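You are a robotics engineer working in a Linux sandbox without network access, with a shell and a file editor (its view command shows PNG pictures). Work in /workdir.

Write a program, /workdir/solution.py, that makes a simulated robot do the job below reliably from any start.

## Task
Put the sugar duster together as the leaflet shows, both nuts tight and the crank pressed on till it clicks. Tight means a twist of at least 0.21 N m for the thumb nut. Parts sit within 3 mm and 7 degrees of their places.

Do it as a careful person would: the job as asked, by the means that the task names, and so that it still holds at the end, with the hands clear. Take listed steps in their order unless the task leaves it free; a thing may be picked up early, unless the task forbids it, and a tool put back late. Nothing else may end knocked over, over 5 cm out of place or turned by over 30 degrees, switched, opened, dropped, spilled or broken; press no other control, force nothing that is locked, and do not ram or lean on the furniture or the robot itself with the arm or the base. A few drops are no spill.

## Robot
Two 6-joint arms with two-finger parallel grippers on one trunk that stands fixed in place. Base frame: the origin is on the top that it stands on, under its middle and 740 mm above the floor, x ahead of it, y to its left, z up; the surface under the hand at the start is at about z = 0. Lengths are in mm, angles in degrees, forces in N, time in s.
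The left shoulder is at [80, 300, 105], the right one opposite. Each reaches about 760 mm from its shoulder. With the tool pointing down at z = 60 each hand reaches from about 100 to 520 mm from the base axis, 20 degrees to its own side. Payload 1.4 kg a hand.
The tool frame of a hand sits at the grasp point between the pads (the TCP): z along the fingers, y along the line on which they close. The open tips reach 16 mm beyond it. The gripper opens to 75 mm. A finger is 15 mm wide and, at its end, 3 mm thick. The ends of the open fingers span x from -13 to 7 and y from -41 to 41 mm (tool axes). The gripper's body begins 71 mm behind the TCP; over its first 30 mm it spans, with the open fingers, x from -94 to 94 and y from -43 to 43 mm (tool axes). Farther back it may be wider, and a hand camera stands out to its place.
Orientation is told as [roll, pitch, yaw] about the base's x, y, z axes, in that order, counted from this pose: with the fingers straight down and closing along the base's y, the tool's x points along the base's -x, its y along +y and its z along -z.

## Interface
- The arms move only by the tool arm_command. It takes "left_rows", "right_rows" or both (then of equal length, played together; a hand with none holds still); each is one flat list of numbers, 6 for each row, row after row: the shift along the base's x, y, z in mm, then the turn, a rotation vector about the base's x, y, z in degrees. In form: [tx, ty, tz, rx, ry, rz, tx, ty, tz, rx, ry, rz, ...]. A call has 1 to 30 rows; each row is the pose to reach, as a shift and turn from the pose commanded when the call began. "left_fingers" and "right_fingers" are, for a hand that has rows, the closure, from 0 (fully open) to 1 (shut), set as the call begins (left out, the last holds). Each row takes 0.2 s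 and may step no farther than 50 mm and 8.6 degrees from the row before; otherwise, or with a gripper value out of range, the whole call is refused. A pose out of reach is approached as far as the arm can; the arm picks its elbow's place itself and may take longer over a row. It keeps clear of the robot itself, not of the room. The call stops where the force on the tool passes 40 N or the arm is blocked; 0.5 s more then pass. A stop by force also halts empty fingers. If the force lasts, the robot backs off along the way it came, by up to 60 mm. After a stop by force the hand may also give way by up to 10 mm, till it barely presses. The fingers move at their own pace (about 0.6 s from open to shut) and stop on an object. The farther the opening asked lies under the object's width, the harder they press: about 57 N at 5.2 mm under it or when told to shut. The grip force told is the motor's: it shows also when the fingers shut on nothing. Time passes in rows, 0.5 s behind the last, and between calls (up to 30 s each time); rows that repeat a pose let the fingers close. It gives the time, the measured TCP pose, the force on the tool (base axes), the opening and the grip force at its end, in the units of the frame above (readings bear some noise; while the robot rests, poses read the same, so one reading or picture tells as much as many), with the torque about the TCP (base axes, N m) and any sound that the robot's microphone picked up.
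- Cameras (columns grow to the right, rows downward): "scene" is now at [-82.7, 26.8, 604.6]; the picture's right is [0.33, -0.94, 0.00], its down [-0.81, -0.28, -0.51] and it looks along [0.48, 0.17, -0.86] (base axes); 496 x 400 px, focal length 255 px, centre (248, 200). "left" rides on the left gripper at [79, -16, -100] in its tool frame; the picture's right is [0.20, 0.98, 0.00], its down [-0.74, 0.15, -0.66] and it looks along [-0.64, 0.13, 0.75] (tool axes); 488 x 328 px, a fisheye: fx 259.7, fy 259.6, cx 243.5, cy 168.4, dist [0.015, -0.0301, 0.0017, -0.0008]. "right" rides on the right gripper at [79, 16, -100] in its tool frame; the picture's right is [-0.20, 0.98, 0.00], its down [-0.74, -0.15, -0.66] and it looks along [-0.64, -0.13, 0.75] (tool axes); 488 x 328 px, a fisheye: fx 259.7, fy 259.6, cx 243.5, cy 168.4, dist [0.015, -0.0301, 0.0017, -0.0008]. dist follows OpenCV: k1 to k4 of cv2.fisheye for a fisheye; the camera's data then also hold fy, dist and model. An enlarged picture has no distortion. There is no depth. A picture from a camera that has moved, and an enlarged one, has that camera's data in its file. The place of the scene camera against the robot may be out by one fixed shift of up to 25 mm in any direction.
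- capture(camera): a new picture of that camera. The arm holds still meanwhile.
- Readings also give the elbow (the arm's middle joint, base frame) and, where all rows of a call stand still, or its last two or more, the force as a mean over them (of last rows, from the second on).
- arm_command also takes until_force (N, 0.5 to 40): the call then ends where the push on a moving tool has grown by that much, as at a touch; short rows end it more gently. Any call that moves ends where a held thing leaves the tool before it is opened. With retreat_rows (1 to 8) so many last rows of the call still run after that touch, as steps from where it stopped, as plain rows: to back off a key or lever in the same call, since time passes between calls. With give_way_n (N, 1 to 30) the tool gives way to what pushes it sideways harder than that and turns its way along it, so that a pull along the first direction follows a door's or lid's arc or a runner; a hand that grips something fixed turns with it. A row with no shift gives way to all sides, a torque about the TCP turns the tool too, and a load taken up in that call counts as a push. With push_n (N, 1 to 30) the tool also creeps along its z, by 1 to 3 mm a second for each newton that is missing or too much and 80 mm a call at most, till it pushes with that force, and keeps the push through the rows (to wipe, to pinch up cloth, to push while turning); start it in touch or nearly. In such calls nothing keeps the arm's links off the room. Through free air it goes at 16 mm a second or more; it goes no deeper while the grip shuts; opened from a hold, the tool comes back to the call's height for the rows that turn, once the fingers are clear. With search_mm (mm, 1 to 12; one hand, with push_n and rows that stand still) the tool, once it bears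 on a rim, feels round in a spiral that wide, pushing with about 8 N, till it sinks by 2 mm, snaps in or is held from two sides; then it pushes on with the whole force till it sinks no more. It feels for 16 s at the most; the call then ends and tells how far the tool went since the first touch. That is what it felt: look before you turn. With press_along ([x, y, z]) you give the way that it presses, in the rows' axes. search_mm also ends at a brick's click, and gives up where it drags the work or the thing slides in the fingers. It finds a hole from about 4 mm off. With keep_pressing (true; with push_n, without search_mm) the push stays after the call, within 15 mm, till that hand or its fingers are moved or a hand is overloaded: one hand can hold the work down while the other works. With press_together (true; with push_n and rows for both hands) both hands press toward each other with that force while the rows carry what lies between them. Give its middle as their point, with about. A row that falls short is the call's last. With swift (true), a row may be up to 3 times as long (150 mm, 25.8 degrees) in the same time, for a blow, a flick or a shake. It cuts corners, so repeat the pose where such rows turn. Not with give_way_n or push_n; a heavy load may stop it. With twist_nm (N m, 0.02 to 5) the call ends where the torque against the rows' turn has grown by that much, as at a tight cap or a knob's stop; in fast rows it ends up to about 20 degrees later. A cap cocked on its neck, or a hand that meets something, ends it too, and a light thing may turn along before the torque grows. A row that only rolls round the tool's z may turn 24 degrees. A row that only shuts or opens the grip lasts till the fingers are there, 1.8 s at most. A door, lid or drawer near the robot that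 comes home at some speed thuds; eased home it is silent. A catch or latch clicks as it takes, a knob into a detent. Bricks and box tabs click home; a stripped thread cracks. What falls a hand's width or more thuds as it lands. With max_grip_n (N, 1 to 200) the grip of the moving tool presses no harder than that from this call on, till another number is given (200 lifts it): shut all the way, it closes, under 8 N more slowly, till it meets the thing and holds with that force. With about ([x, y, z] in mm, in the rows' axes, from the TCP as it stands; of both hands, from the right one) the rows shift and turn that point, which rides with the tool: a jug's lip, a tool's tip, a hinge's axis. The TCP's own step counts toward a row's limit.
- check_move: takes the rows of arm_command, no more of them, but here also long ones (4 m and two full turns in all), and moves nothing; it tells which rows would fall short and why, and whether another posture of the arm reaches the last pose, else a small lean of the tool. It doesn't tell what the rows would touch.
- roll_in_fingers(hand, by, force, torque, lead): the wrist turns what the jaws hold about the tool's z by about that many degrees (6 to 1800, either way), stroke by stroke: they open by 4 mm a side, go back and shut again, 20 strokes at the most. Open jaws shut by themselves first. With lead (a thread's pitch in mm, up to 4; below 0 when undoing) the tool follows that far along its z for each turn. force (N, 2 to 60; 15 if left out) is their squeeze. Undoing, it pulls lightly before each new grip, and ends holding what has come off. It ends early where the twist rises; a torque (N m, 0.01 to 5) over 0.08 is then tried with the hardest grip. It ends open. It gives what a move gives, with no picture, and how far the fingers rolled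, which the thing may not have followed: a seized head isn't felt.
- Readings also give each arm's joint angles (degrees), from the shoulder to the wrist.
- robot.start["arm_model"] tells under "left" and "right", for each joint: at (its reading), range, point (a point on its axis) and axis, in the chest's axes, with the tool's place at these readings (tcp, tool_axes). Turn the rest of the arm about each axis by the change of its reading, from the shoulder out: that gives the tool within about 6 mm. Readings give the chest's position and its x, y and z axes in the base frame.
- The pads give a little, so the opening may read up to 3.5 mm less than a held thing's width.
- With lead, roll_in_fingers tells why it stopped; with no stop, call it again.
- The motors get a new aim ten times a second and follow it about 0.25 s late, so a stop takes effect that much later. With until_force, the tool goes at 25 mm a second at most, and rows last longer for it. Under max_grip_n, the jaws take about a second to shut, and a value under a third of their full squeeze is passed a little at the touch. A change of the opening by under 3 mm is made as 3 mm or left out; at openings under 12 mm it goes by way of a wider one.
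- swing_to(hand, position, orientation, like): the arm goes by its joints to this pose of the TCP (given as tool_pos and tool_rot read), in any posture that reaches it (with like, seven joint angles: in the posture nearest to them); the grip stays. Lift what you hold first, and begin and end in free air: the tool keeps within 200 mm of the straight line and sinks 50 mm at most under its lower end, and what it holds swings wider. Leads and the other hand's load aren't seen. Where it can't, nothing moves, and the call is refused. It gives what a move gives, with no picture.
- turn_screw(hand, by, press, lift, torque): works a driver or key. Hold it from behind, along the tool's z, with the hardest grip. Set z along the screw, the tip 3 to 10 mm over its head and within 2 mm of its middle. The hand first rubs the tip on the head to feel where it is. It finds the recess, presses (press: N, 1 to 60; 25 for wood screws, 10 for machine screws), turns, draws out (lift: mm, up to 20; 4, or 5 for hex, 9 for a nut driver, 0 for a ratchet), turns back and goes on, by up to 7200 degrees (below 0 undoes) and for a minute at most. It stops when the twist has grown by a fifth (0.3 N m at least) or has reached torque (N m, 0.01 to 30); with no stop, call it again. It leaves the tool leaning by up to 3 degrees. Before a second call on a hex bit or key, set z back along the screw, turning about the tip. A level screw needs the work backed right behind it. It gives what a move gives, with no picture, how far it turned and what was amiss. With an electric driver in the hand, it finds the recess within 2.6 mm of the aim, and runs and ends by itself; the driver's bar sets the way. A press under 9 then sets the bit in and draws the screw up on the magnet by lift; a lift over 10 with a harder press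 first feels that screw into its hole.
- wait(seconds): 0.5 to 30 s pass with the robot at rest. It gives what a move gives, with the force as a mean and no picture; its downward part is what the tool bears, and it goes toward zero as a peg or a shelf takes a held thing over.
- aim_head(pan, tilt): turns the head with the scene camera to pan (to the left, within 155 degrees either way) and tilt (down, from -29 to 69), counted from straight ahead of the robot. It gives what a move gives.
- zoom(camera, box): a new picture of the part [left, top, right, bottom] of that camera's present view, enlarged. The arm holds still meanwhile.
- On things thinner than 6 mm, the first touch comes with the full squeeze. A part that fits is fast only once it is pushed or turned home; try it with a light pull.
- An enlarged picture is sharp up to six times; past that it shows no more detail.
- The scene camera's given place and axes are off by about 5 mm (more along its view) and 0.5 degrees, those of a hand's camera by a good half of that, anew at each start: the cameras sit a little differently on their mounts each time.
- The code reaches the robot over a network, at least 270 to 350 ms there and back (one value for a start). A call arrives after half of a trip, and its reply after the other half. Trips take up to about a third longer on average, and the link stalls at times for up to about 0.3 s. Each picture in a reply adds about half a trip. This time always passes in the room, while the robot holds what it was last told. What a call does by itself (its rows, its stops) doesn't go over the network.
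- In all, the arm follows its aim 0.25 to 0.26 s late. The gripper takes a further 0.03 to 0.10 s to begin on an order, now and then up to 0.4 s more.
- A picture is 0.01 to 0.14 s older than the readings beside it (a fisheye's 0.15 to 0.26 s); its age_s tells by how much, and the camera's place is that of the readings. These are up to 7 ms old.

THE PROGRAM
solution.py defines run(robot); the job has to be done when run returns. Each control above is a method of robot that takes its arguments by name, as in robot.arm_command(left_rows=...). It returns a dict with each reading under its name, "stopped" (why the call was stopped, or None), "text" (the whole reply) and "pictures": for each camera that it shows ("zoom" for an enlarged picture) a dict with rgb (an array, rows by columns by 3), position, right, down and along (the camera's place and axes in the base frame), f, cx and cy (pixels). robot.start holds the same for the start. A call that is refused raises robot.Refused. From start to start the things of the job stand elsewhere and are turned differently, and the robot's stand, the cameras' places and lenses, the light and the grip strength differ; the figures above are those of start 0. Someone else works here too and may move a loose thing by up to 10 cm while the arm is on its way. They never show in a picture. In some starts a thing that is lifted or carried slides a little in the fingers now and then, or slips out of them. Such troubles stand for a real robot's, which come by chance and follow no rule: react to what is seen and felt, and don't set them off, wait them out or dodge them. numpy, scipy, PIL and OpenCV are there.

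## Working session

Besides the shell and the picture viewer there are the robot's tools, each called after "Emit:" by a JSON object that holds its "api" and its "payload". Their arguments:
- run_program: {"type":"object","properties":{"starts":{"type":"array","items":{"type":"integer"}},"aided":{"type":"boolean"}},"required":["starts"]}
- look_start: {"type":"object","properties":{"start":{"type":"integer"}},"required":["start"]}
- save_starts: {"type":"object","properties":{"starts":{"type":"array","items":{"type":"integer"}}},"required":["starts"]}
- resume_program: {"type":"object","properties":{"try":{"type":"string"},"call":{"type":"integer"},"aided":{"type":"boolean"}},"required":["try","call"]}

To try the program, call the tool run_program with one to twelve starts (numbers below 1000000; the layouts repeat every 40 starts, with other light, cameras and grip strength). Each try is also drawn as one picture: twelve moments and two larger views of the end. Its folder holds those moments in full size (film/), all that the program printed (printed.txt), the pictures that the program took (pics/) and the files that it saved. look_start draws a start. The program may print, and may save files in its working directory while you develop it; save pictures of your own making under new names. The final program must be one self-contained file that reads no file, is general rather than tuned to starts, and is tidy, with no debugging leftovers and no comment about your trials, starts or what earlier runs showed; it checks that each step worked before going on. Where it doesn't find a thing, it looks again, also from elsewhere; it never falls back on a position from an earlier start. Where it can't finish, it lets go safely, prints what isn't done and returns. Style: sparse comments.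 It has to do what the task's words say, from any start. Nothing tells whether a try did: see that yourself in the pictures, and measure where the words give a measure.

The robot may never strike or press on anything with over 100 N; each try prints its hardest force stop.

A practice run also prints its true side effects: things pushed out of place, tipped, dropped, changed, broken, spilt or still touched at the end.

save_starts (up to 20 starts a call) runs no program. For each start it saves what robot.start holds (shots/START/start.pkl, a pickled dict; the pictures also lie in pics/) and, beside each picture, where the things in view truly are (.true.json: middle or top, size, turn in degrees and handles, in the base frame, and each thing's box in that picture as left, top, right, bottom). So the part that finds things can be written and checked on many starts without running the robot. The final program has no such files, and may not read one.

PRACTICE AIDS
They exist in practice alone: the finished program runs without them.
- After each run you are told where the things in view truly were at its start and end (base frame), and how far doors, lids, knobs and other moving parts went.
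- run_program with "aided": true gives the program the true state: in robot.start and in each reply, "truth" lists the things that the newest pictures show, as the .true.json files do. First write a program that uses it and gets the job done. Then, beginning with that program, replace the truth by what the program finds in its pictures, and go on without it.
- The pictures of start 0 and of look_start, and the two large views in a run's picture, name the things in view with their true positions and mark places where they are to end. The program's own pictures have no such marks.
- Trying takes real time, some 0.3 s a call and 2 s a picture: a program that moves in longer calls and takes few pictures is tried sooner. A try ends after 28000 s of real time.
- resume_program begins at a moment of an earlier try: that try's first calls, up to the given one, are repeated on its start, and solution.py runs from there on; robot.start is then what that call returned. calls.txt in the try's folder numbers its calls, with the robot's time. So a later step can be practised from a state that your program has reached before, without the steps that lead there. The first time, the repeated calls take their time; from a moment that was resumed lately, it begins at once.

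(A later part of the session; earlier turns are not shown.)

Emit:
{"api": "run_program", "payload": {"starts": [1,3,4,41], "aided": true}}

```text
start 1: the program ran to its end; ended at 163 s after 68 calls; force stops 0; side effects: duster grid is still touched; picture: runs/012_start1/film.png
truly, at the start (base frame, mm): duster base middle [346.0, 91.0, 22.0], turned -98.0 degrees; bearing ring middle [272.0, 264.0, 9.0], turned -169.0 degrees; catch pan middle [292.0, 450.0, 16.0], turned -90.0 degrees; wire grid middle [448.0, 450.0, 17.0], turned -90.0 degrees; hopper bridge middle [488.0, -210.0, 17.0], turned -90.0 degrees; square column middle [495.0, 345.0, 66.0], turned -90.0 degrees; square column middle [495.0, 290.0, 66.0], turned -90.0 degrees; spout collar middle [164.0, -352.0, 15.0], turned -79.0 degrees; hopper tube middle [145.0, -144.0, 26.0], turned 131.0 degrees; sieve cup middle [254.0, -250.0, 32.0], turned -13.0 degrees; stirring paddle middle [361.0, -126.0, 49.0], turned -126.0 degrees; hopper lid middle [343.0, -203.0, 12.0], turned 125.0 degrees; shaft bush middle [356.0, -278.0, 14.0], turned -178.0 degrees; thumb nut middle [325.0, 320.0, 11.0], turned -90.0 degrees; thumb nut middle [368.0, 310.0, 11.0], turned 107.0 degrees; crank handle middle [427.0, -180.0, 19.0], turned 86.0 degrees
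truly, at the end (base frame, mm): duster base middle [346.0, 91.0, 22.0], turned -98.0 degrees; bearing ring middle [272.0, 264.0, 9.0], turned -169.0 degrees; catch pan middle [291.0, 448.0, 16.0], turned -89.0 degrees; wire grid middle [448.0, 450.0, 17.0], turned -90.0 degrees; hopper bridge middle [488.0, -210.0, 17.0], turned -90.0 degrees; square column middle [495.0, 345.0, 66.0], turned -90.0 degrees; square column middle [495.0, 290.0, 66.0], turned -90.0 degrees; spout collar middle [164.0, -352.0, 15.0], turned -79.0 degrees; hopper tube middle [145.0, -144.0, 26.0], turned 131.0 degrees; sieve cup middle [254.0, -250.0, 32.0], turned -13.0 degrees; stirring paddle middle [361.0, -126.0, 49.0], turned -126.0 degrees; hopper lid middle [343.0, -203.0, 12.0], turned 125.0 degrees; shaft bush middle [356.0, -278.0, 14.0], turned -178.0 degrees; thumb nut middle [325.0, 320.0, 11.0], turned -90.0 degrees; thumb nut middle [368.0, 310.0, 11.0], turned 107.0 degrees; crank handle middle [427.0, -180.0, 19.0], turned 86.0 degrees
seen 15
shift [ 8.92 -1.7   0.  ] cpu 3.5
catch pan left cost 8.9 tilt 15 38 cpu 0.7
  open 19.2 share 0.90 inhand [ 0.74  0.01  0.24 -0.05 -0.09 -0.  ] y 0.80 vs plan [ 0.18  0.8  -0.16  0.42 -0.12 -0.06]
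  back: share 0.88 [-0.93 -0.05 -0.09 -0.16  2.54  0.  ]
  settle [ 0.6  -0.94 -1.5 ]
  settle [0.84 1.5  0.24]
  settle [-1.84 -0.65 -0.03]
  down [ 0.17 -1.05 -0.13] [-0.3  0.6  5.1]
wire grid left cost 0.1 tilt 15 46 cpu 0.1
Traceback (most recent call last):
  File "solution.py", line 968, in run
    job.pick(thing,plan); home=spun(thing.T,plan.pick_turn); G0=job.load.T; m=job.check_load(arm)
    ~~~~~~~~^^^^^^^^^^^^
  File "solution.py", line 905, in pick
    raise Trouble(f'the {kind.name} was not caught (opening {arm.opening})')
<run_path>.Trouble: the wire grid was not caught (opening 30.0)

start 3: the program ran to its end; ended at 226 s after 88 calls; force stops 0; side effects: none; picture: runs/012_start3/film.png
truly, at the start (base frame, mm): duster base middle [353.0, 97.0, 22.0], turned -89.0 degrees; bearing ring middle [170.0, 285.0, 5.0], turned 141.0 degrees; catch pan middle [300.0, 431.0, 16.0], turned -101.0 degrees; wire grid middle [453.0, 451.0, 17.0], turned -89.0 degrees; hopper bridge middle [488.0, -210.0, 17.0], turned -90.0 degrees; square column middle [501.0, 346.0, 66.0], turned -89.0 degrees; square column middle [502.0, 291.0, 66.0], turned -89.0 degrees; spout collar middle [304.0, -379.0, 15.0], turned 44.0 degrees; hopper tube middle [177.0, -322.0, 26.0], turned -166.0 degrees; sieve cup middle [103.0, -130.0, 28.0], turned 90.0 degrees; stirring paddle middle [352.0, -97.0, 49.0], turned -84.0 degrees; hopper lid middle [333.0, -198.0, 12.0], turned 81.0 degrees; shaft bush middle [425.0, -279.0, 14.0], turned -70.0 degrees; thumb nut middle [332.0, 320.0, 11.0], turned -89.0 degrees; thumb nut middle [445.0, 362.0, 11.0], turned -179.0 degrees; crank handle middle [407.0, -156.0, 19.0], turned -71.0 degrees
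truly, at the end (base frame, mm): duster base middle [353.0, 97.0, 22.0], turned -89.0 degrees; bearing ring middle [170.0, 285.0, 5.0], turned 141.0 degrees; catch pan middle [300.0, 431.0, 16.0], turned -101.0 degrees; wire grid middle [453.0, 451.0, 17.0], turned -89.0 degrees; hopper bridge middle [488.0, -210.0, 17.0], turned -90.0 degrees; square column middle [502.0, 346.0, 66.0], turned -89.0 degrees; square column middle [502.0, 291.0, 66.0], turned -89.0 degrees; spout collar middle [304.0, -379.0, 15.0], turned 44.0 degrees; hopper tube middle [177.0, -322.0, 26.0], turned -166.0 degrees; sieve cup middle [103.0, -130.0, 28.0], turned 90.0 degrees; stirring paddle middle [352.0, -97.0, 49.0], turned -84.0 degrees; hopper lid middle [333.0, -198.0, 12.0], turned 81.0 degrees; shaft bush middle [425.0, -279.0, 14.0], turned -70.0 degrees; thumb nut middle [330.0, 317.0, 11.0], turned -90.0 degrees; thumb nut middle [445.0, 362.0, 11.0], turned -179.0 degrees; crank handle middle [407.0, -156.0, 19.0], turned -71.0 degrees
seen 15
shift [-10.91   3.07   0.  ] cpu 3.5
thumb nut left cost 11.0 tilt 15 46 cpu 0.5
  open 26.8 share 0.45 inhand [-0.18  0.39 -0.97  0.53  0.58  0.  ] y -0.16 vs plan [-0.62 -0.16 -0.35  0.32  0.75 -0.07]
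  back: share 0.45 [-0.14 -0.01  0.12  0.03 -0.03 -0.  ]
  settle [ 0.12 -1.   -2.36]
  settle [-0.22  0.26  0.02]
  settle [ 1.44 -0.28  0.79]
  down [-2.07 -0.91 -0.91] [-0.7 -1.1  3.8]
column left cost 0.9 tilt 22 34 cpu 0.0
  open 15.2 share 0.84 inhand [-0.2  -0.71  0.36 -0.77 -0.01 -0.76] y -0.08 vs plan [ 0.89 -0.08  0.08 -0.33  0.   -0.84]
  back: share 0.78 [-0.12  0.39 -0.02  0.22  0.1   0.39]
  settle [-0.    0.49  1.75]
  settle [ 0.4  0.1 -1.5]
  settle [-0.32  0.1   0.89]
  down [ 0.4  -1.63  1.49] [7.1 0.8 2. ]

start 4: the program ran to its end; ended at 168 s after 68 calls; force stops 0; side effects: duster sieve is still touched; picture: runs/012_start4/film.png
truly, at the start (base frame, mm): duster base middle [373.0, -40.0, 22.0], turned 175.0 degrees; bearing ring middle [138.0, 154.0, 5.0], turned 18.0 degrees; catch pan middle [292.0, 350.0, 16.0], turned -90.0 degrees; wire grid middle [448.0, 350.0, 17.0], turned -90.0 degrees; hopper bridge middle [488.0, -310.0, 17.0], turned -90.0 degrees; square column middle [495.0, 245.0, 66.0], turned -90.0 degrees; square column middle [495.0, 190.0, 66.0], turned -90.0 degrees; spout collar middle [258.0, -225.0, 19.0], turned -90.0 degrees; hopper tube middle [136.0, -415.0, 26.0], turned 136.0 degrees; sieve cup middle [146.0, -227.0, 28.0], turned -177.0 degrees; stirring paddle middle [333.0, -207.0, 49.0], turned 31.0 degrees; hopper lid middle [317.0, -399.0, 12.0], turned -100.0 degrees; shaft bush middle [321.0, -460.0, 10.0], turned 85.0 degrees; thumb nut middle [349.0, 194.0, 11.0], turned -113.0 degrees; thumb nut middle [411.0, 230.0, 11.0], turned -41.0 degrees; crank handle middle [405.0, -409.0, 19.0], turned -44.0 degrees
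truly, at the end (base frame, mm): duster base middle [373.0, -40.0, 22.0], turned 175.0 degrees; bearing ring middle [138.0, 154.0, 5.0], turned 18.0 degrees; catch pan middle [292.0, 350.0, 16.0], turned -90.0 degrees; wire grid middle [448.0, 350.0, 17.0], turned -90.0 degrees; hopper bridge middle [488.0, -310.0, 17.0], turned -90.0 degrees; square column middle [495.0, 245.0, 66.0], turned -90.0 degrees; square column middle [495.0, 190.0, 66.0], turned -90.0 degrees; spout collar middle [258.0, -225.0, 19.0], turned -90.0 degrees; hopper tube middle [136.0, -415.0, 26.0], turned 136.0 degrees; sieve cup middle [146.0, -227.0, 28.0], turned -177.0 degrees; stirring paddle middle [333.0, -207.0, 49.0], turned 31.0 degrees; hopper lid middle [317.0, -399.0, 12.0], turned -100.0 degrees; shaft bush middle [321.0, -460.0, 10.0], turned 85.0 degrees; thumb nut middle [349.0, 194.0, 11.0], turned -113.0 degrees; thumb nut middle [411.0, 230.0, 11.0], turned -41.0 degrees; hopper tray middle [370.0, -310.0, 7.0], turned -90.0 degrees
seen 15
shift [-15.24  -1.83   0.  ] cpu 3.6
crank right cost 12.5 tilt 15 40 cpu 0.3
  open 20.6 share 0.38 inhand [-0.4  -0.5   0.34  0.07 -0.46 -0.61] y 0.09 vs plan [ 1.2   0.09  0.32  0.36 -0.92 -0.48]
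  back: share 0.41 [-0.   -0.02 -0.03 -0.25 -0.05 -0.18]
  settle [-0.84 -0.74  0.66]
  settle [0.72 0.37 0.15]
  settle [-0.03 -0.48 -0.24]
  down [-0.72  0.26  0.62] [-2.5 -0.8  3.6]
sieve cup right cost 2.4 tilt 0 72 cpu 0.3
Traceback (most recent call last):
  File "solution.py", line 968, in run
    job.pick(thing,plan); home=spun(thing.T,plan.pick_turn); G0=job.load.T; m=job.check_load(arm)
    ~~~~~~~~^^^^^^^^^^^^
  File "solution.py", line 905, in pick
    raise Trouble(f'the {kind.name} was not caught (opening {arm.opening})')
<run_path>.Trouble: the sieve cup was not caught (opening 48.6)

start 41: the program ran to its end; ended at 383 s after 214 calls; force stops 0; side effects: none; picture: runs/012_start41/film.png
truly, at the start (base frame, mm): duster base middle [346.0, 91.0, 22.0], turned -98.0 degrees; bearing ring middle [272.0, 264.0, 9.0], turned -169.0 degrees; catch pan middle [292.0, 450.0, 16.0], turned -90.0 degrees; wire grid middle [448.0, 450.0, 17.0], turned -90.0 degrees; hopper bridge middle [488.0, -210.0, 17.0], turned -90.0 degrees; square column middle [495.0, 345.0, 66.0], turned -90.0 degrees; square column middle [495.0, 290.0, 66.0], turned -90.0 degrees; spout collar middle [164.0, -352.0, 15.0], turned -79.0 degrees; hopper tube middle [145.0, -144.0, 26.0], turned 131.0 degrees; sieve cup middle [254.0, -250.0, 32.0], turned -13.0 degrees; stirring paddle middle [361.0, -126.0, 49.0], turned -126.0 degrees; hopper lid middle [343.0, -203.0, 12.0], turned 125.0 degrees; shaft bush middle [356.0, -278.0, 14.0], turned -178.0 degrees; thumb nut middle [325.0, 320.0, 11.0], turned -90.0 degrees; thumb nut middle [368.0, 310.0, 11.0], turned 107.0 degrees; crank handle middle [427.0, -180.0, 19.0], turned 86.0 degrees
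truly, at the end (base frame, mm): duster base middle [346.0, 91.0, 22.0], turned -98.0 degrees; bearing ring middle [272.0, 264.0, 9.0], turned -169.0 degrees; catch pan middle [292.0, 450.0, 16.0], turned -90.0 degrees; wire grid middle [448.0, 450.0, 17.0], turned -90.0 degrees; hopper bridge middle [488.0, -210.0, 17.0], turned -90.0 degrees; square column middle [495.0, 345.0, 66.0], turned -90.0 degrees; square column middle [495.0, 290.0, 66.0], turned -90.0 degrees; spout collar middle [164.0, -352.0, 15.0], turned -79.0 degrees; hopper tube middle [145.0, -144.0, 26.0], turned 131.0 degrees; sieve cup middle [254.0, -250.0, 32.0], turned -13.0 degrees; stirring paddle middle [361.0, -126.0, 49.0], turned -126.0 degrees; hopper lid middle [343.0, -203.0, 12.0], turned 125.0 degrees; shaft bush middle [356.0, -278.0, 14.0], turned -178.0 degrees; thumb nut middle [325.0, 320.0, 11.0], turned -90.0 degrees; thumb nut middle [368.0, 310.0, 11.0], turned 107.0 degrees; crank handle middle [427.0, -180.0, 19.0], turned 86.0 degrees
15 [3, 4] step mean [-0.07  0.43  0.88] std [0.46 0.26 0.1 ]
15 [3, 4] ramp mean [-0.58  0.09  1.07] std [0.42 0.31 0.09]
15 [3, 4] big mean [0.32 0.14 1.34] std [0.49 0.23 0.1 ]
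15 [3, 4] slow mean [0.08 0.1  1.49] std [0.19 0.16 0.06]
15 [0, 2] step mean [-0.05  0.25 -1.09] std [0.34 0.48 0.35]
15 [0, 2] ramp mean [-0.3   0.46 -1.16] std [0.34 0.19 0.31]
15 [0, 2] big mean [ 0.01 -0.48 -0.93] std [0.72 0.47 0.73]
15 [0, 2] slow mean [ 0.3  -0.24 -0.49] std [0.73 0.34 0.73]
15 5 1 radial [[-0.3, 1.0, 0.9, 0.1, 1.0, 0.5], [2.1, -1.5, -1.2, -1.4, -0.7, -1.1], [-2.2, -0.5, 0.8, -0.0, 1.2, 0.4]] tang std 0.25 z [-0.4, 1.5, 1.6, 1.2, 1.5, 1.3]
15 5 3 radial [[1.1, -0.1, 0.2, -0.2, -0.5, -0.0], [-0.5, -0.3, 0.5, 0.2, 1.0, 0.2], [0.3, 0.6, 0.4, 0.2, 0.5, -0.2]] tang std 0.34 z [0.7, -0.5, -0.0, 0.5, 0.6, 1.4]
15 3 1 radial [[-0.4, 0.2, 0.5, 0.0, 0.2, -0.2], [0.5, -0.6, 0.0, -0.4, -0.3, -0.1], [-0.3, 0.4, 0.1, 0.1, 0.6, 0.5]] tang std 0.29 z [0.3, 1.3, 1.2, -0.0, 1.1, 0.7]
31 [3, 4] step mean [-1.9   0.79  0.97] std [0.24 0.29 0.2 ]
31 [3, 4] ramp mean [-1.73  0.04  0.97] std [0.74 0.22 0.3 ]
31 [3, 4] big mean [-1.48  0.56  1.13] std [0.47 0.3  0.15]
31 [3, 4] slow mean [-1.44  0.2   0.92] std [0.92 0.19 0.36]
31 [0, 2] step mean [-0.48 -0.86 -0.77] std [0.67 0.34 1.5 ]
31 [0, 2] ramp mean [-0.3  -1.25 -0.69] std [0.54 0.45 1.52]
31 [0, 2] big mean [ 0.85 -1.55  1.81] std [0.67 0.56 1.52]
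31 [0, 2] slow mean [-0.4  -0.61 -1.69] std [0.47 0.42 1.27]
31 5 1 radial [[0.6, -0.0, 0.9, 0.3, 0.3, 0.4], [4.6, -3.8, -4.4, -4.6, -4.3, -4.9], [-2.5, -2.2, -1.8, -2.5, -2.1, -1.7]] tang std 0.2 z [0.7, -1.2, -2.1, -2.1, -2.0, -1.9]
31 5 3 radial [[0.3, -2.2, -1.8, -1.5, -1.9, -1.3], [-1.5, -0.6, -0.2, -0.1, -0.5, -0.1], [1.7, -2.5, -1.7, -2.3, -2.0, -1.8]] tang std 0.13 z [-0.3, -1.7, -1.3, -0.5, -0.4, -0.9]
31 3 1 radial [[1.1, -3.2, -3.7, -3.5, -3.4, -2.8], [-1.6, -2.0, -1.3, -1.5, -2.0, -1.8], [-0.4, -1.2, -1.6, -1.8, -2.1, -1.5]] tang std 0.2 z [-0.8, -1.5, -0.6, -0.3, 0.0, -0.8]
```

```bash
cd /workdir && ls -la . src dev && wc -l src/*.py dev/*.py | tail -50 && cat build.sh
```

```text
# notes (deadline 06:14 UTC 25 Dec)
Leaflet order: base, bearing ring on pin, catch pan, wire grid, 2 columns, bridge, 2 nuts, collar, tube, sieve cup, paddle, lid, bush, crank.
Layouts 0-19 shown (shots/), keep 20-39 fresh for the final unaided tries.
Base: plate 124.7x74.65 half, top edge z13.4 (14), sockets at +-98, outer half 13.85, inner 8.3, top 44; pin r4.
dev/v0.py = edge fitter, dev/geo.py = geometry fit. Starts of one run_program call run in parallel (2 cores).
.:
total 2616
drwxr-xr-x  9 agent agent    4096 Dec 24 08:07 .
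drwxr-xr-x 22 root  root     4096 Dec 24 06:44 ..
drwxr-xr-x  2 agent agent    4096 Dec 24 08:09 __pycache__
-rwxr-xr-x  1 agent agent     167 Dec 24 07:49 build.sh
drwxr-xr-x  2 agent agent    4096 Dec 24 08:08 dev
-rw-r--r--  1 agent agent  797609 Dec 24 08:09 m1.png
-rw-r--r--  1 agent agent 1782054 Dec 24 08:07 m2.png
drwxr-xr-x  2 agent agent    4096 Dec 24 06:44 pics
drwxr-xr-x 25 agent agent    4096 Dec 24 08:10 runs
drwxr-xr-x 22 agent agent    4096 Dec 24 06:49 shots
-rw-r--r--  1 agent agent   47120 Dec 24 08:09 solution.py
drwxr-xr-x  2 agent agent    4096 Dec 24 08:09 src
drwxr-xr-x  3 agent agent    4096 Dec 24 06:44 start0

dev:
total 188
drwxr-xr-x 2 agent agent  4096 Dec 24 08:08 .
drwxr-xr-x 9 agent agent  4096 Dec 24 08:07 ..
-rw-r--r-- 1 agent agent  2040 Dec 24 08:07 dbg.py
-rw-r--r-- 1 agent agent  2414 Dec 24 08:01 drv.py
-rw-r--r-- 1 agent agent  1598 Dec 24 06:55 e1.py
-rw-r--r-- 1 agent agent  3160 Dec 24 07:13 e2.py
-rw-r--r-- 1 agent agent  1439 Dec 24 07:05 e3.py
-rw-r--r-- 1 agent agent  1269 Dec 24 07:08 e4.py
-rw-r--r-- 1 agent agent  1849 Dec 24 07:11 e5.py
-rw-r--r-- 1 agent agent  2496 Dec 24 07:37 e6.py
-rw-r--r-- 1 agent agent  4044 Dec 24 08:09 e7.py
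-rw-r--r-- 1 agent agent  1306 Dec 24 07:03 geo.py
-rw-r--r-- 1 agent agent  2641 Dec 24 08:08 geo2.py
-rw-r--r-- 1 agent agent  4076 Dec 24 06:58 k0.py
-rw-r--r-- 1 agent agent   986 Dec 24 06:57 k1.py
-rw-r--r-- 1 agent agent 40662 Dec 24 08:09 lib.py
-rw-r--r-- 1 agent agent   606 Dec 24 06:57 mont.py
-rw-r--r-- 1 agent agent   418 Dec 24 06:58 t1.py
-rw-r--r-- 1 agent agent   615 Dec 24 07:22 t10.py
-rw-r--r-- 1 agent agent  1302 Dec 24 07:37 t11.py
-rw-r--r-- 1 agent agent  1008 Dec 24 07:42 t12.py
-rw-r--r-- 1 agent agent   846 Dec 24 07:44 t13.py
-rw-r--r-- 1 agent agent   648 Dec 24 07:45 t14.py
-rw-r--r-- 1 agent agent   423 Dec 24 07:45 t15.py
-rw-r--r-- 1 agent agent  1171 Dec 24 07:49 t16.py
-rw-r--r-- 1 agent agent   921 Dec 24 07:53 t17.py
-rw-r--r-- 1 agent agent   562 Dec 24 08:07 t18.py
-rw-r--r-- 1 agent agent   667 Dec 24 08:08 t19.py
-rw-r--r-- 1 agent agent  1194 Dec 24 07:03 t2.py
-rw-r--r-- 1 agent agent   797 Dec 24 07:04 t3.py
-rw-r--r-- 1 agent agent  1377 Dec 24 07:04 t4.py
-rw-r--r-- 1 agent agent   402 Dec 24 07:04 t5.py
-rw-r--r-- 1 agent agent  2052 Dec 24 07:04 t6.py
-rw-r--r-- 1 agent agent   494 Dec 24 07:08 t7.py
-rw-r--r-- 1 agent agent   931 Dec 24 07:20 t8.py
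-rw-r--r-- 1 agent agent  1226 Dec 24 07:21 t9.py
-rw-r--r-- 1 agent agent  8015 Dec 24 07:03 v0.py

src:
total 64
drwxr-xr-x 2 agent agent 4096 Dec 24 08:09 .
drwxr-xr-x 9 agent agent 4096 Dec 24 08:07 ..
-rw-r--r-- 1 agent agent 1647 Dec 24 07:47 a_math.py
-rw-r--r-- 1 agent agent 4662 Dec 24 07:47 b_shape.py
-rw-r--r-- 1 agent agent 6354 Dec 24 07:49 c_vision.py
-rw-r--r-- 1 agent agent 6069 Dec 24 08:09 d_parts.py
-rw-r--r-- 1 agent agent 8766 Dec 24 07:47 e_arm.py
-rw-r--r-- 1 agent agent 2684 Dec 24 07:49 f_calib.py
-rw-r--r-- 1 agent agent 4087 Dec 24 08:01 g_plan.py
-rw-r--r-- 1 agent agent 6393 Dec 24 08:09 j_job.py
    77 src/a_math.py
   109 src/b_shape.py
   134 src/c_vision.py
   149 src/d_parts.py
   170 src/e_arm.py
    57 src/f_calib.py
    77 src/g_plan.py
   144 src/j_job.py
    39 dev/dbg.py
    38 dev/drv.py
    35 dev/e1.py
    43 dev/e2.py
    27 dev/e3.py
    20 dev/e4.py
    26 dev/e5.py
    39 dev/e6.py
    54 dev/e7.py
    19 dev/geo.py
    39 dev/geo2.py
    72 dev/k0.py
    20 dev/k1.py
   917 dev/lib.py
    13 dev/mont.py
    10 dev/t1.py
    10 dev/t10.py
    24 dev/t11.py
    16 dev/t12.py
    16 dev/t13.py
    12 dev/t14.py
     6 dev/t15.py
    20 dev/t16.py
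    19 dev/t17.py
    10 dev/t18.py
     9 dev/t19.py
    20 dev/t2.py
    13 dev/t3.py
    19 dev/t4.py
     5 dev/t5.py
    34 dev/t6.py
    11 dev/t7.py
    14 dev/t8.py
    20 dev/t9.py
   132 dev/v0.py
  2738 total
#!/bin/bash
# usage: build.sh [dev files to append]
cd /workdir; cat src/[a-z]_*.py > dev/lib.py; cat dev/lib.py "$@" > solution.py; python3 -m py_compile solution.py
```

```bash
cd /workdir && cat src/a_math.py src/b_shape.py src/c_vision.py
```

```text
"""Assembles the sugar duster in the order of its leaflet. Lengths are in mm, angles in degrees."""
import itertools
from dataclasses import dataclass, field

import cv2
import numpy as np
from scipy.spatial import ConvexHull
from scipy.spatial.transform import Rotation

norm = np.linalg.norm


class Trouble(Exception):
    """A step did not work out."""


# ---------------------------------------------------------------- poses

def turn(axis, angle):
    c, s = np.cos(np.radians(angle)), np.sin(np.radians(angle))
    i, j = (axis + 1) % 3, (axis + 2) % 3
    R = np.eye(3)
    R[i, i], R[i, j], R[j, i], R[j, j] = c, -s, s, c
    return R


def pose(p=(0, 0, 0), R=np.eye(3)):
    T = np.eye(4)
    T[:3, :3], T[:3, 3] = R, p
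    return T


def upright(x, y, z, yaw=0):
    return pose((x, y, z), turn(2, yaw))


def raised(T, height):
    return pose((0, 0, height)) @ T


def inv(T):
    return pose(-T[:3, :3].T @ T[:3, 3], T[:3, :3].T)


def apply(T, P):
    return np.asarray(P, float) @ T[:3, :3].T + T[:3, 3]


def expm(x):
    return pose(x[:3], cv2.Rodrigues(np.radians(x[3:], dtype=float))[0])


def logm(T):
    return np.r_[T[:3, 3], Rotation.from_matrix(T[:3, :3]).as_rotvec(degrees=True)]


def yaw_of(T):
    return np.degrees(np.arctan2(T[1, 0] - T[0, 1], T[0, 0] + T[1, 1]))


def lean_of(T):
    return np.degrees(np.arccos(np.clip(T[2, 2], -1, 1)))


def wrap(angle, period=360):
    return (angle + period / 2) % period - period / 2


def spread(*sigmas):
    return np.diag(np.square(sigmas, dtype=float))


def axes(right, down, along):
    U, _, V = np.linalg.svd(np.array([right, down, along]).T)
    return U @ V


# ---------------------------------------------------------------- shapes

class Cylinder:
    def __init__(self, r, z0, z1, at=(0, 0)):
        self.r, self.z0, self.z1, self.at = r, z0, z1, np.array(at)

    def span(self, P, D):
        Q = P[:, :2] - self.at
        a, b = (D[:, :2] ** 2).sum(1) + 1e-12, (Q * D[:, :2]).sum(1)
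        w = np.sqrt(np.maximum(b * b - a * ((Q * Q).sum(1) - self.r ** 2), 0))
        t = (np.array([self.z0, self.z1]) - P[:, 2:]) / (D[:, 2:] + 1e-12)
        return np.maximum((-b - w) / a, t.min(1)), np.minimum((-b + w) / a, t.max(1))

    def distance(self, P):
        side = np.hypot(P[:, 0] - self.at[0], P[:, 1] - self.at[1]) - self.r
        end = np.maximum(self.z0 - P[:, 2], P[:, 2] - self.z1)
        return np.where((side > 0) & (end > 0), np.hypot(side, end), np.maximum(side, end))


class Hull:
    def __init__(self, corners):
        planes = np.unique(ConvexHull(corners).equations.round(6), axis=0)
        self.normals, self.offsets = planes[:, :3], planes[:, 3]

    def span(self, P, D):
        rate = D @ self.normals.T + 1e-12
        t = -(P @ self.normals.T + self.offsets) / rate
        return np.where(rate < 0, t, -1e9).max(1), np.where(rate > 0, t, 1e9).min(1)

    def distance(self, P):
        return (P @ self.normals.T + self.offsets).max(1)


def corners(hx, hy, z, at=(0, 0), yaw=0):
    return (np.array([[-hx, -hy, z], [hx, -hy, z], [hx, hy, z], [-hx, hy, z]]) + [*at, 0]) @ turn(2, yaw).T


def block(hx, hy, z0, z1, at=(0, 0), yaw=0):
    return Hull(np.r_[corners(hx, hy, z0, at, yaw), corners(hx, hy, z1, at, yaw)])


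class Shape:
    """Solids that block sight and motion, and the edges that show in a picture."""

    def __init__(self):
        self.solids, self.lines, self.circles, self.cones = [], [], [], []

    def solid(self, body, hole=None):
        self.solids.append((body, hole))
        return self

    def tube(self, r, z0, z1, bore=0, at=(0, 0)):
        return self.solid(Cylinder(r, z0, z1, at), Cylinder(bore, z0 - 99, z1 + 99, at) if bore else None)

    def lathe(self, *profile, at=(0, 0)):
        """Edges of a turned face, given as (radius, height) pairs; it has a contour where it rises."""
        self.circles += [(*at, z, r) for r, z in profile]
        self.cones += [(*at, *a, *b) for a, b in zip(profile, profile[1:]) if b[1] - a[1] > 2]
        return self

    def loop(self, points):
        self.lines += zip(points, np.roll(points, 1, 0))
        return self

    def box(self, hx, hy, z0, z1, at=(0, 0), yaw=0, bore=0):
        low, high = corners(hx, hy, z0, at, yaw), corners(hx, hy, z1, at, yaw)
        self.lines += zip(low, high)
        if bore:
            self.loop(corners(bore, bore, z1, at, yaw))
        hole = block(bore, bore, z0 - 99, z1 + 99, at, yaw) if bore else None
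        return self.loop(high).solid(Hull(np.r_[low, high]), hole)

    def outline(self, eye, step):
        """Points along the edges as seen from the eye, and the edges' directions there."""
        lines, P, D = list(self.lines), [], []
        for x, y, r0, z0, r1, z1 in self.cones:
            level = r0 + (r1 - r0) * (eye[2] - z0) / (z1 - z0)
            half = np.arccos(np.clip(level / (np.hypot(eye[0] - x, eye[1] - y) + 1e-9), -1, 1))
            for a in np.arctan2(eye[1] - y, eye[0] - x) + np.array([-half, half]):
                lines.append([np.array([x + r * np.cos(a), y + r * np.sin(a), z]) for r, z in ((r0, z0), (r1, z1))])
        for a, b in lines:
            n = max(2, int(norm(b - a) / step))
            P.append(a + (b - a) * (np.arange(n)[:, None] + .5) / n)
            D.append(np.tile((b - a) / norm(b - a), (n, 1)))
        for x, y, z, r in self.circles:
            t = np.linspace(0, 2 * np.pi, max(8, int(2 * np.pi * r / step)), endpoint=False)
            P.append(np.c_[x + r * np.cos(t), y + r * np.sin(t), z + 0 * t])
            D.append(np.c_[-np.sin(t), np.cos(t), 0 * t])
        return np.vstack(P), np.vstack(D)

    def hides(self, eye, P):
        reach = norm(eye - P, axis=1)
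        D = (eye - P) / reach[:, None]
        hidden = np.zeros(len(P), bool)
        for body, hole in self.solids:
            a, b = body.span(P, D)
            a, b = np.maximum(a, 0), np.minimum(b, reach)
            depth = b - a
            if hole:
                c, d = hole.span(P, D)
                depth -= np.maximum(0, np.minimum(b, d) - np.maximum(a, c))
            hidden |= depth > .4
        return hidden

    def distance(self, P):
        return np.min([np.maximum(body.distance(P), -hole.distance(P)) if hole else body.distance(P)
                       for body, hole in self.solids], axis=0)


# ---------------------------------------------------------------- fitting shapes to pictures

class View:
    """A pinhole picture, taken from the camera pose T."""

    def __init__(self, picture, T):
        self.rgb, self.f, self.T = np.asarray(picture['rgb']), picture['f'], T
        self.centre = np.array([picture['cx'], picture['cy']]) - .5
        self.size = np.array(self.rgb.shape[1::-1])
        self.image = cv2.GaussianBlur(self.rgb.astype(np.float32), (0, 0), .8)
        self.gx = cv2.Sobel(self.image, -1, 1, 0, scale=1 / 8)
        self.gy = cv2.Sobel(self.image, -1, 0, 1, scale=1 / 8)
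        self.maps = None

    def pixels(self, P):
        C = (P - self.T[:3, 3]) @ self.T[:3, :3]
        return C[..., :2] / np.maximum(C[..., 2:], 1) * self.f + self.centre

    def inside(self, u, border=3):
        return ((u > border) & (u < self.size - 1 - border)).all(-1)

    def across(self, P, D):
        u = self.pixels(P)
        t = self.pixels(P + .05 * D) - u
        return u, np.c_[-t[:, 1], t[:, 0]] / (norm(t, axis=1)[:, None] + 1e-12)

    def edge_maps(self):
        """Distance to the nearest edge, for each of eight edge directions."""
        if self.maps is None:
            angle, strength = slopes(self.gx, self.gy)
            dx, dy = ((16 * strength * f(angle)).astype(np.int16) for f in (np.cos, np.sin))
            edge = cv2.Canny(dx, dy, 30, 60, L2gradient=True) > 0
            alike = [edge & (np.abs(np.cos(angle - k * np.pi / 8)) > .94) for k in range(8)]
            self.maps = np.array([cv2.distanceTransform((~a).astype(np.uint8), cv2.DIST_L2, 3) for a in alike])
        return self.maps

    def edges_near(self, u, n, reach):
        """Offsets along n and strengths of the three best edges at each point."""
        steps = np.arange(-reach - 1, reach + 1.01, .5)
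        X, Y = ((u[:, i, None] + n[:, i, None] * steps).astype(np.float32) for i in (0, 1))
        gx, gy = (cv2.remap(g, X, Y, cv2.INTER_CUBIC) for g in (self.gx, self.gy))
        nx, ny = n[:, 0, None, None], n[:, 1, None, None]
        a, along = np.sqrt(((gx * nx + gy * ny) ** 2).mean(2)), np.sqrt(((gy * nx - gx * ny) ** 2).mean(2))
        m = a[:, 1:-1]
        peak = np.where((m > a[:, :-2]) & (m >= a[:, 2:]) & (m > 1.2) & (along[:, 1:-1] < .5 * m + .3), m, 0)
        i, k = np.arange(len(u))[:, None], np.argsort(-peak, axis=1)[:, :3]
        bend = np.minimum(a[i, k] - 2 * a[i, k + 1] + a[i, k + 2], -1e-6)
        return np.where(peak[i, k] > 0, steps[k + 1] + .25 * (a[i, k] - a[i, k + 2]) / bend, 1e3), peak[i, k]


def slopes(gx, gy):
    xx, yy, xy = (gx * gx).mean(2), (gy * gy).mean(2), (gx * gy).mean(2)
    return .5 * np.arctan2(2 * xy, xx - yy), np.sqrt((xx + yy) / 2 + np.hypot((xx - yy) / 2, xy))


@dataclass
class Match:
    T: np.ndarray
    share: float = 0.
    count: int = 0
    information: np.ndarray = None


class Fit:
    """Finds the pose T of a rigid group of (shape, pose in the group) behind (shape, world pose) covers."""

    def __init__(self, view, group, T, cov, covers=()):
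        self.view, self.group, self.prior, self.cov, self.covers = view, group, T, cov, list(covers)
        self.weight = np.linalg.inv(cov)

    def visible(self, T, spacing):
        eye = self.view.T[:3, 3]
        step = spacing * norm(eye - T[:3, 3]) / self.view.f
        parts = [(shape.outline(apply(inv(T @ S), eye), step), S) for shape, S in self.group]
        P = np.vstack([apply(S, p) for (p, _), S in parts])
        D = np.vstack([d @ S[:3, :3].T for (_, d), S in parts])
        W = apply(T, P)
        keep = np.flatnonzero(self.view.inside(self.view.pixels(W)))
        for shape, S in [(shape, T @ S) for shape, S in self.group] + self.covers:
            S = inv(S)
            keep = keep[~shape.hides(apply(S, eye), apply(S, W[keep]))]
        return P[keep], D[keep]

    def search(self, seed):
        T, view, rng = self.prior, self.view, np.random.default_rng(seed)
        P, D = self.visible(T, 5)
        if len(P) < 12:
            return T
        some = rng.permutation(len(P))[:160]
        P, D = P[some], D[some]
        n = view.across(apply(T, P), D @ T[:3, :3].T)[1]
        way = np.round(np.arctan2(n[:, 1], n[:, 0]) * 8 / np.pi).astype(int) % 8
        best, cov = np.zeros((1, 6)), self.cov
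        for cap in (24, 14, 9, 6, 4, 3):
            X = np.r_[best, rng.multivariate_normal(best[:10].mean(0), cov, 1200 if len(best) == 1 else 400)]
            R = T[:3, :3] @ Rotation.from_rotvec(X[:, 3:], degrees=True).as_matrix()
            u = view.pixels(P @ R.transpose(0, 2, 1) + apply(T, X[:, :3])[:, None])
            shown = view.inside(u, 0)
            u = np.where(shown[..., None], u + .5, 0).astype(int)
            miss = np.where(shown, np.minimum(view.edge_maps()[way, u[..., 1], u[..., 0]] / cap, 1), .7)
            best = X[np.argsort(miss.mean(1) + .002 * ((X @ self.weight) * X).sum(1))[:24]]
            cov = 1.3 * np.cov(best.T) + 1e-3 * self.cov
        return T @ expm(best[0])

    def refine(self, T):
        view = self.view
        for reach, sigma in ((6, 3), (4, 1.5), (3, .8), (2, .6)):
            P, D = self.visible(T, 4)
            if len(P) < 12:
                return Match(T)
            u, n = view.across(apply(T, P), D @ T[:3, :3].T)
            offsets, strengths = view.edges_near(u, n, reach)
            rows = np.arange(len(P))
            for _ in range(4):
                E = offsets - ((view.pixels(apply(T, P)) - u) * n).sum(1)[:, None]
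                W = np.minimum(strengths / 6, 1) / (1 + (E / sigma) ** 2) ** 2
                e, w = E[rows, W.argmax(1)], .2 * W.max(1)
                S = inv(view.T) @ T
                C = apply(S, P)
                g = np.c_[n, -(n * C[:, :2]).sum(1) / C[:, 2]] * view.f / C[:, 2:] @ S[:3, :3]
                J = np.c_[g, np.radians(np.cross(P, g))]
                H = (J.T * w) @ J
                T = T @ expm(np.linalg.solve(H + self.weight, (J.T * w) @ e + self.weight @ logm(inv(T) @ self.prior)))
        return Match(T, np.mean(np.abs(e) < 1), len(P), H)

    def best(self, enough=.75, tries=3):
        found = []
        for seed in range(tries):
            found.append(self.refine(self.search(seed)))
            if found[-1].share > enough:
                break
        return max(found, key=lambda match: match.share * min(match.count, 40))
```

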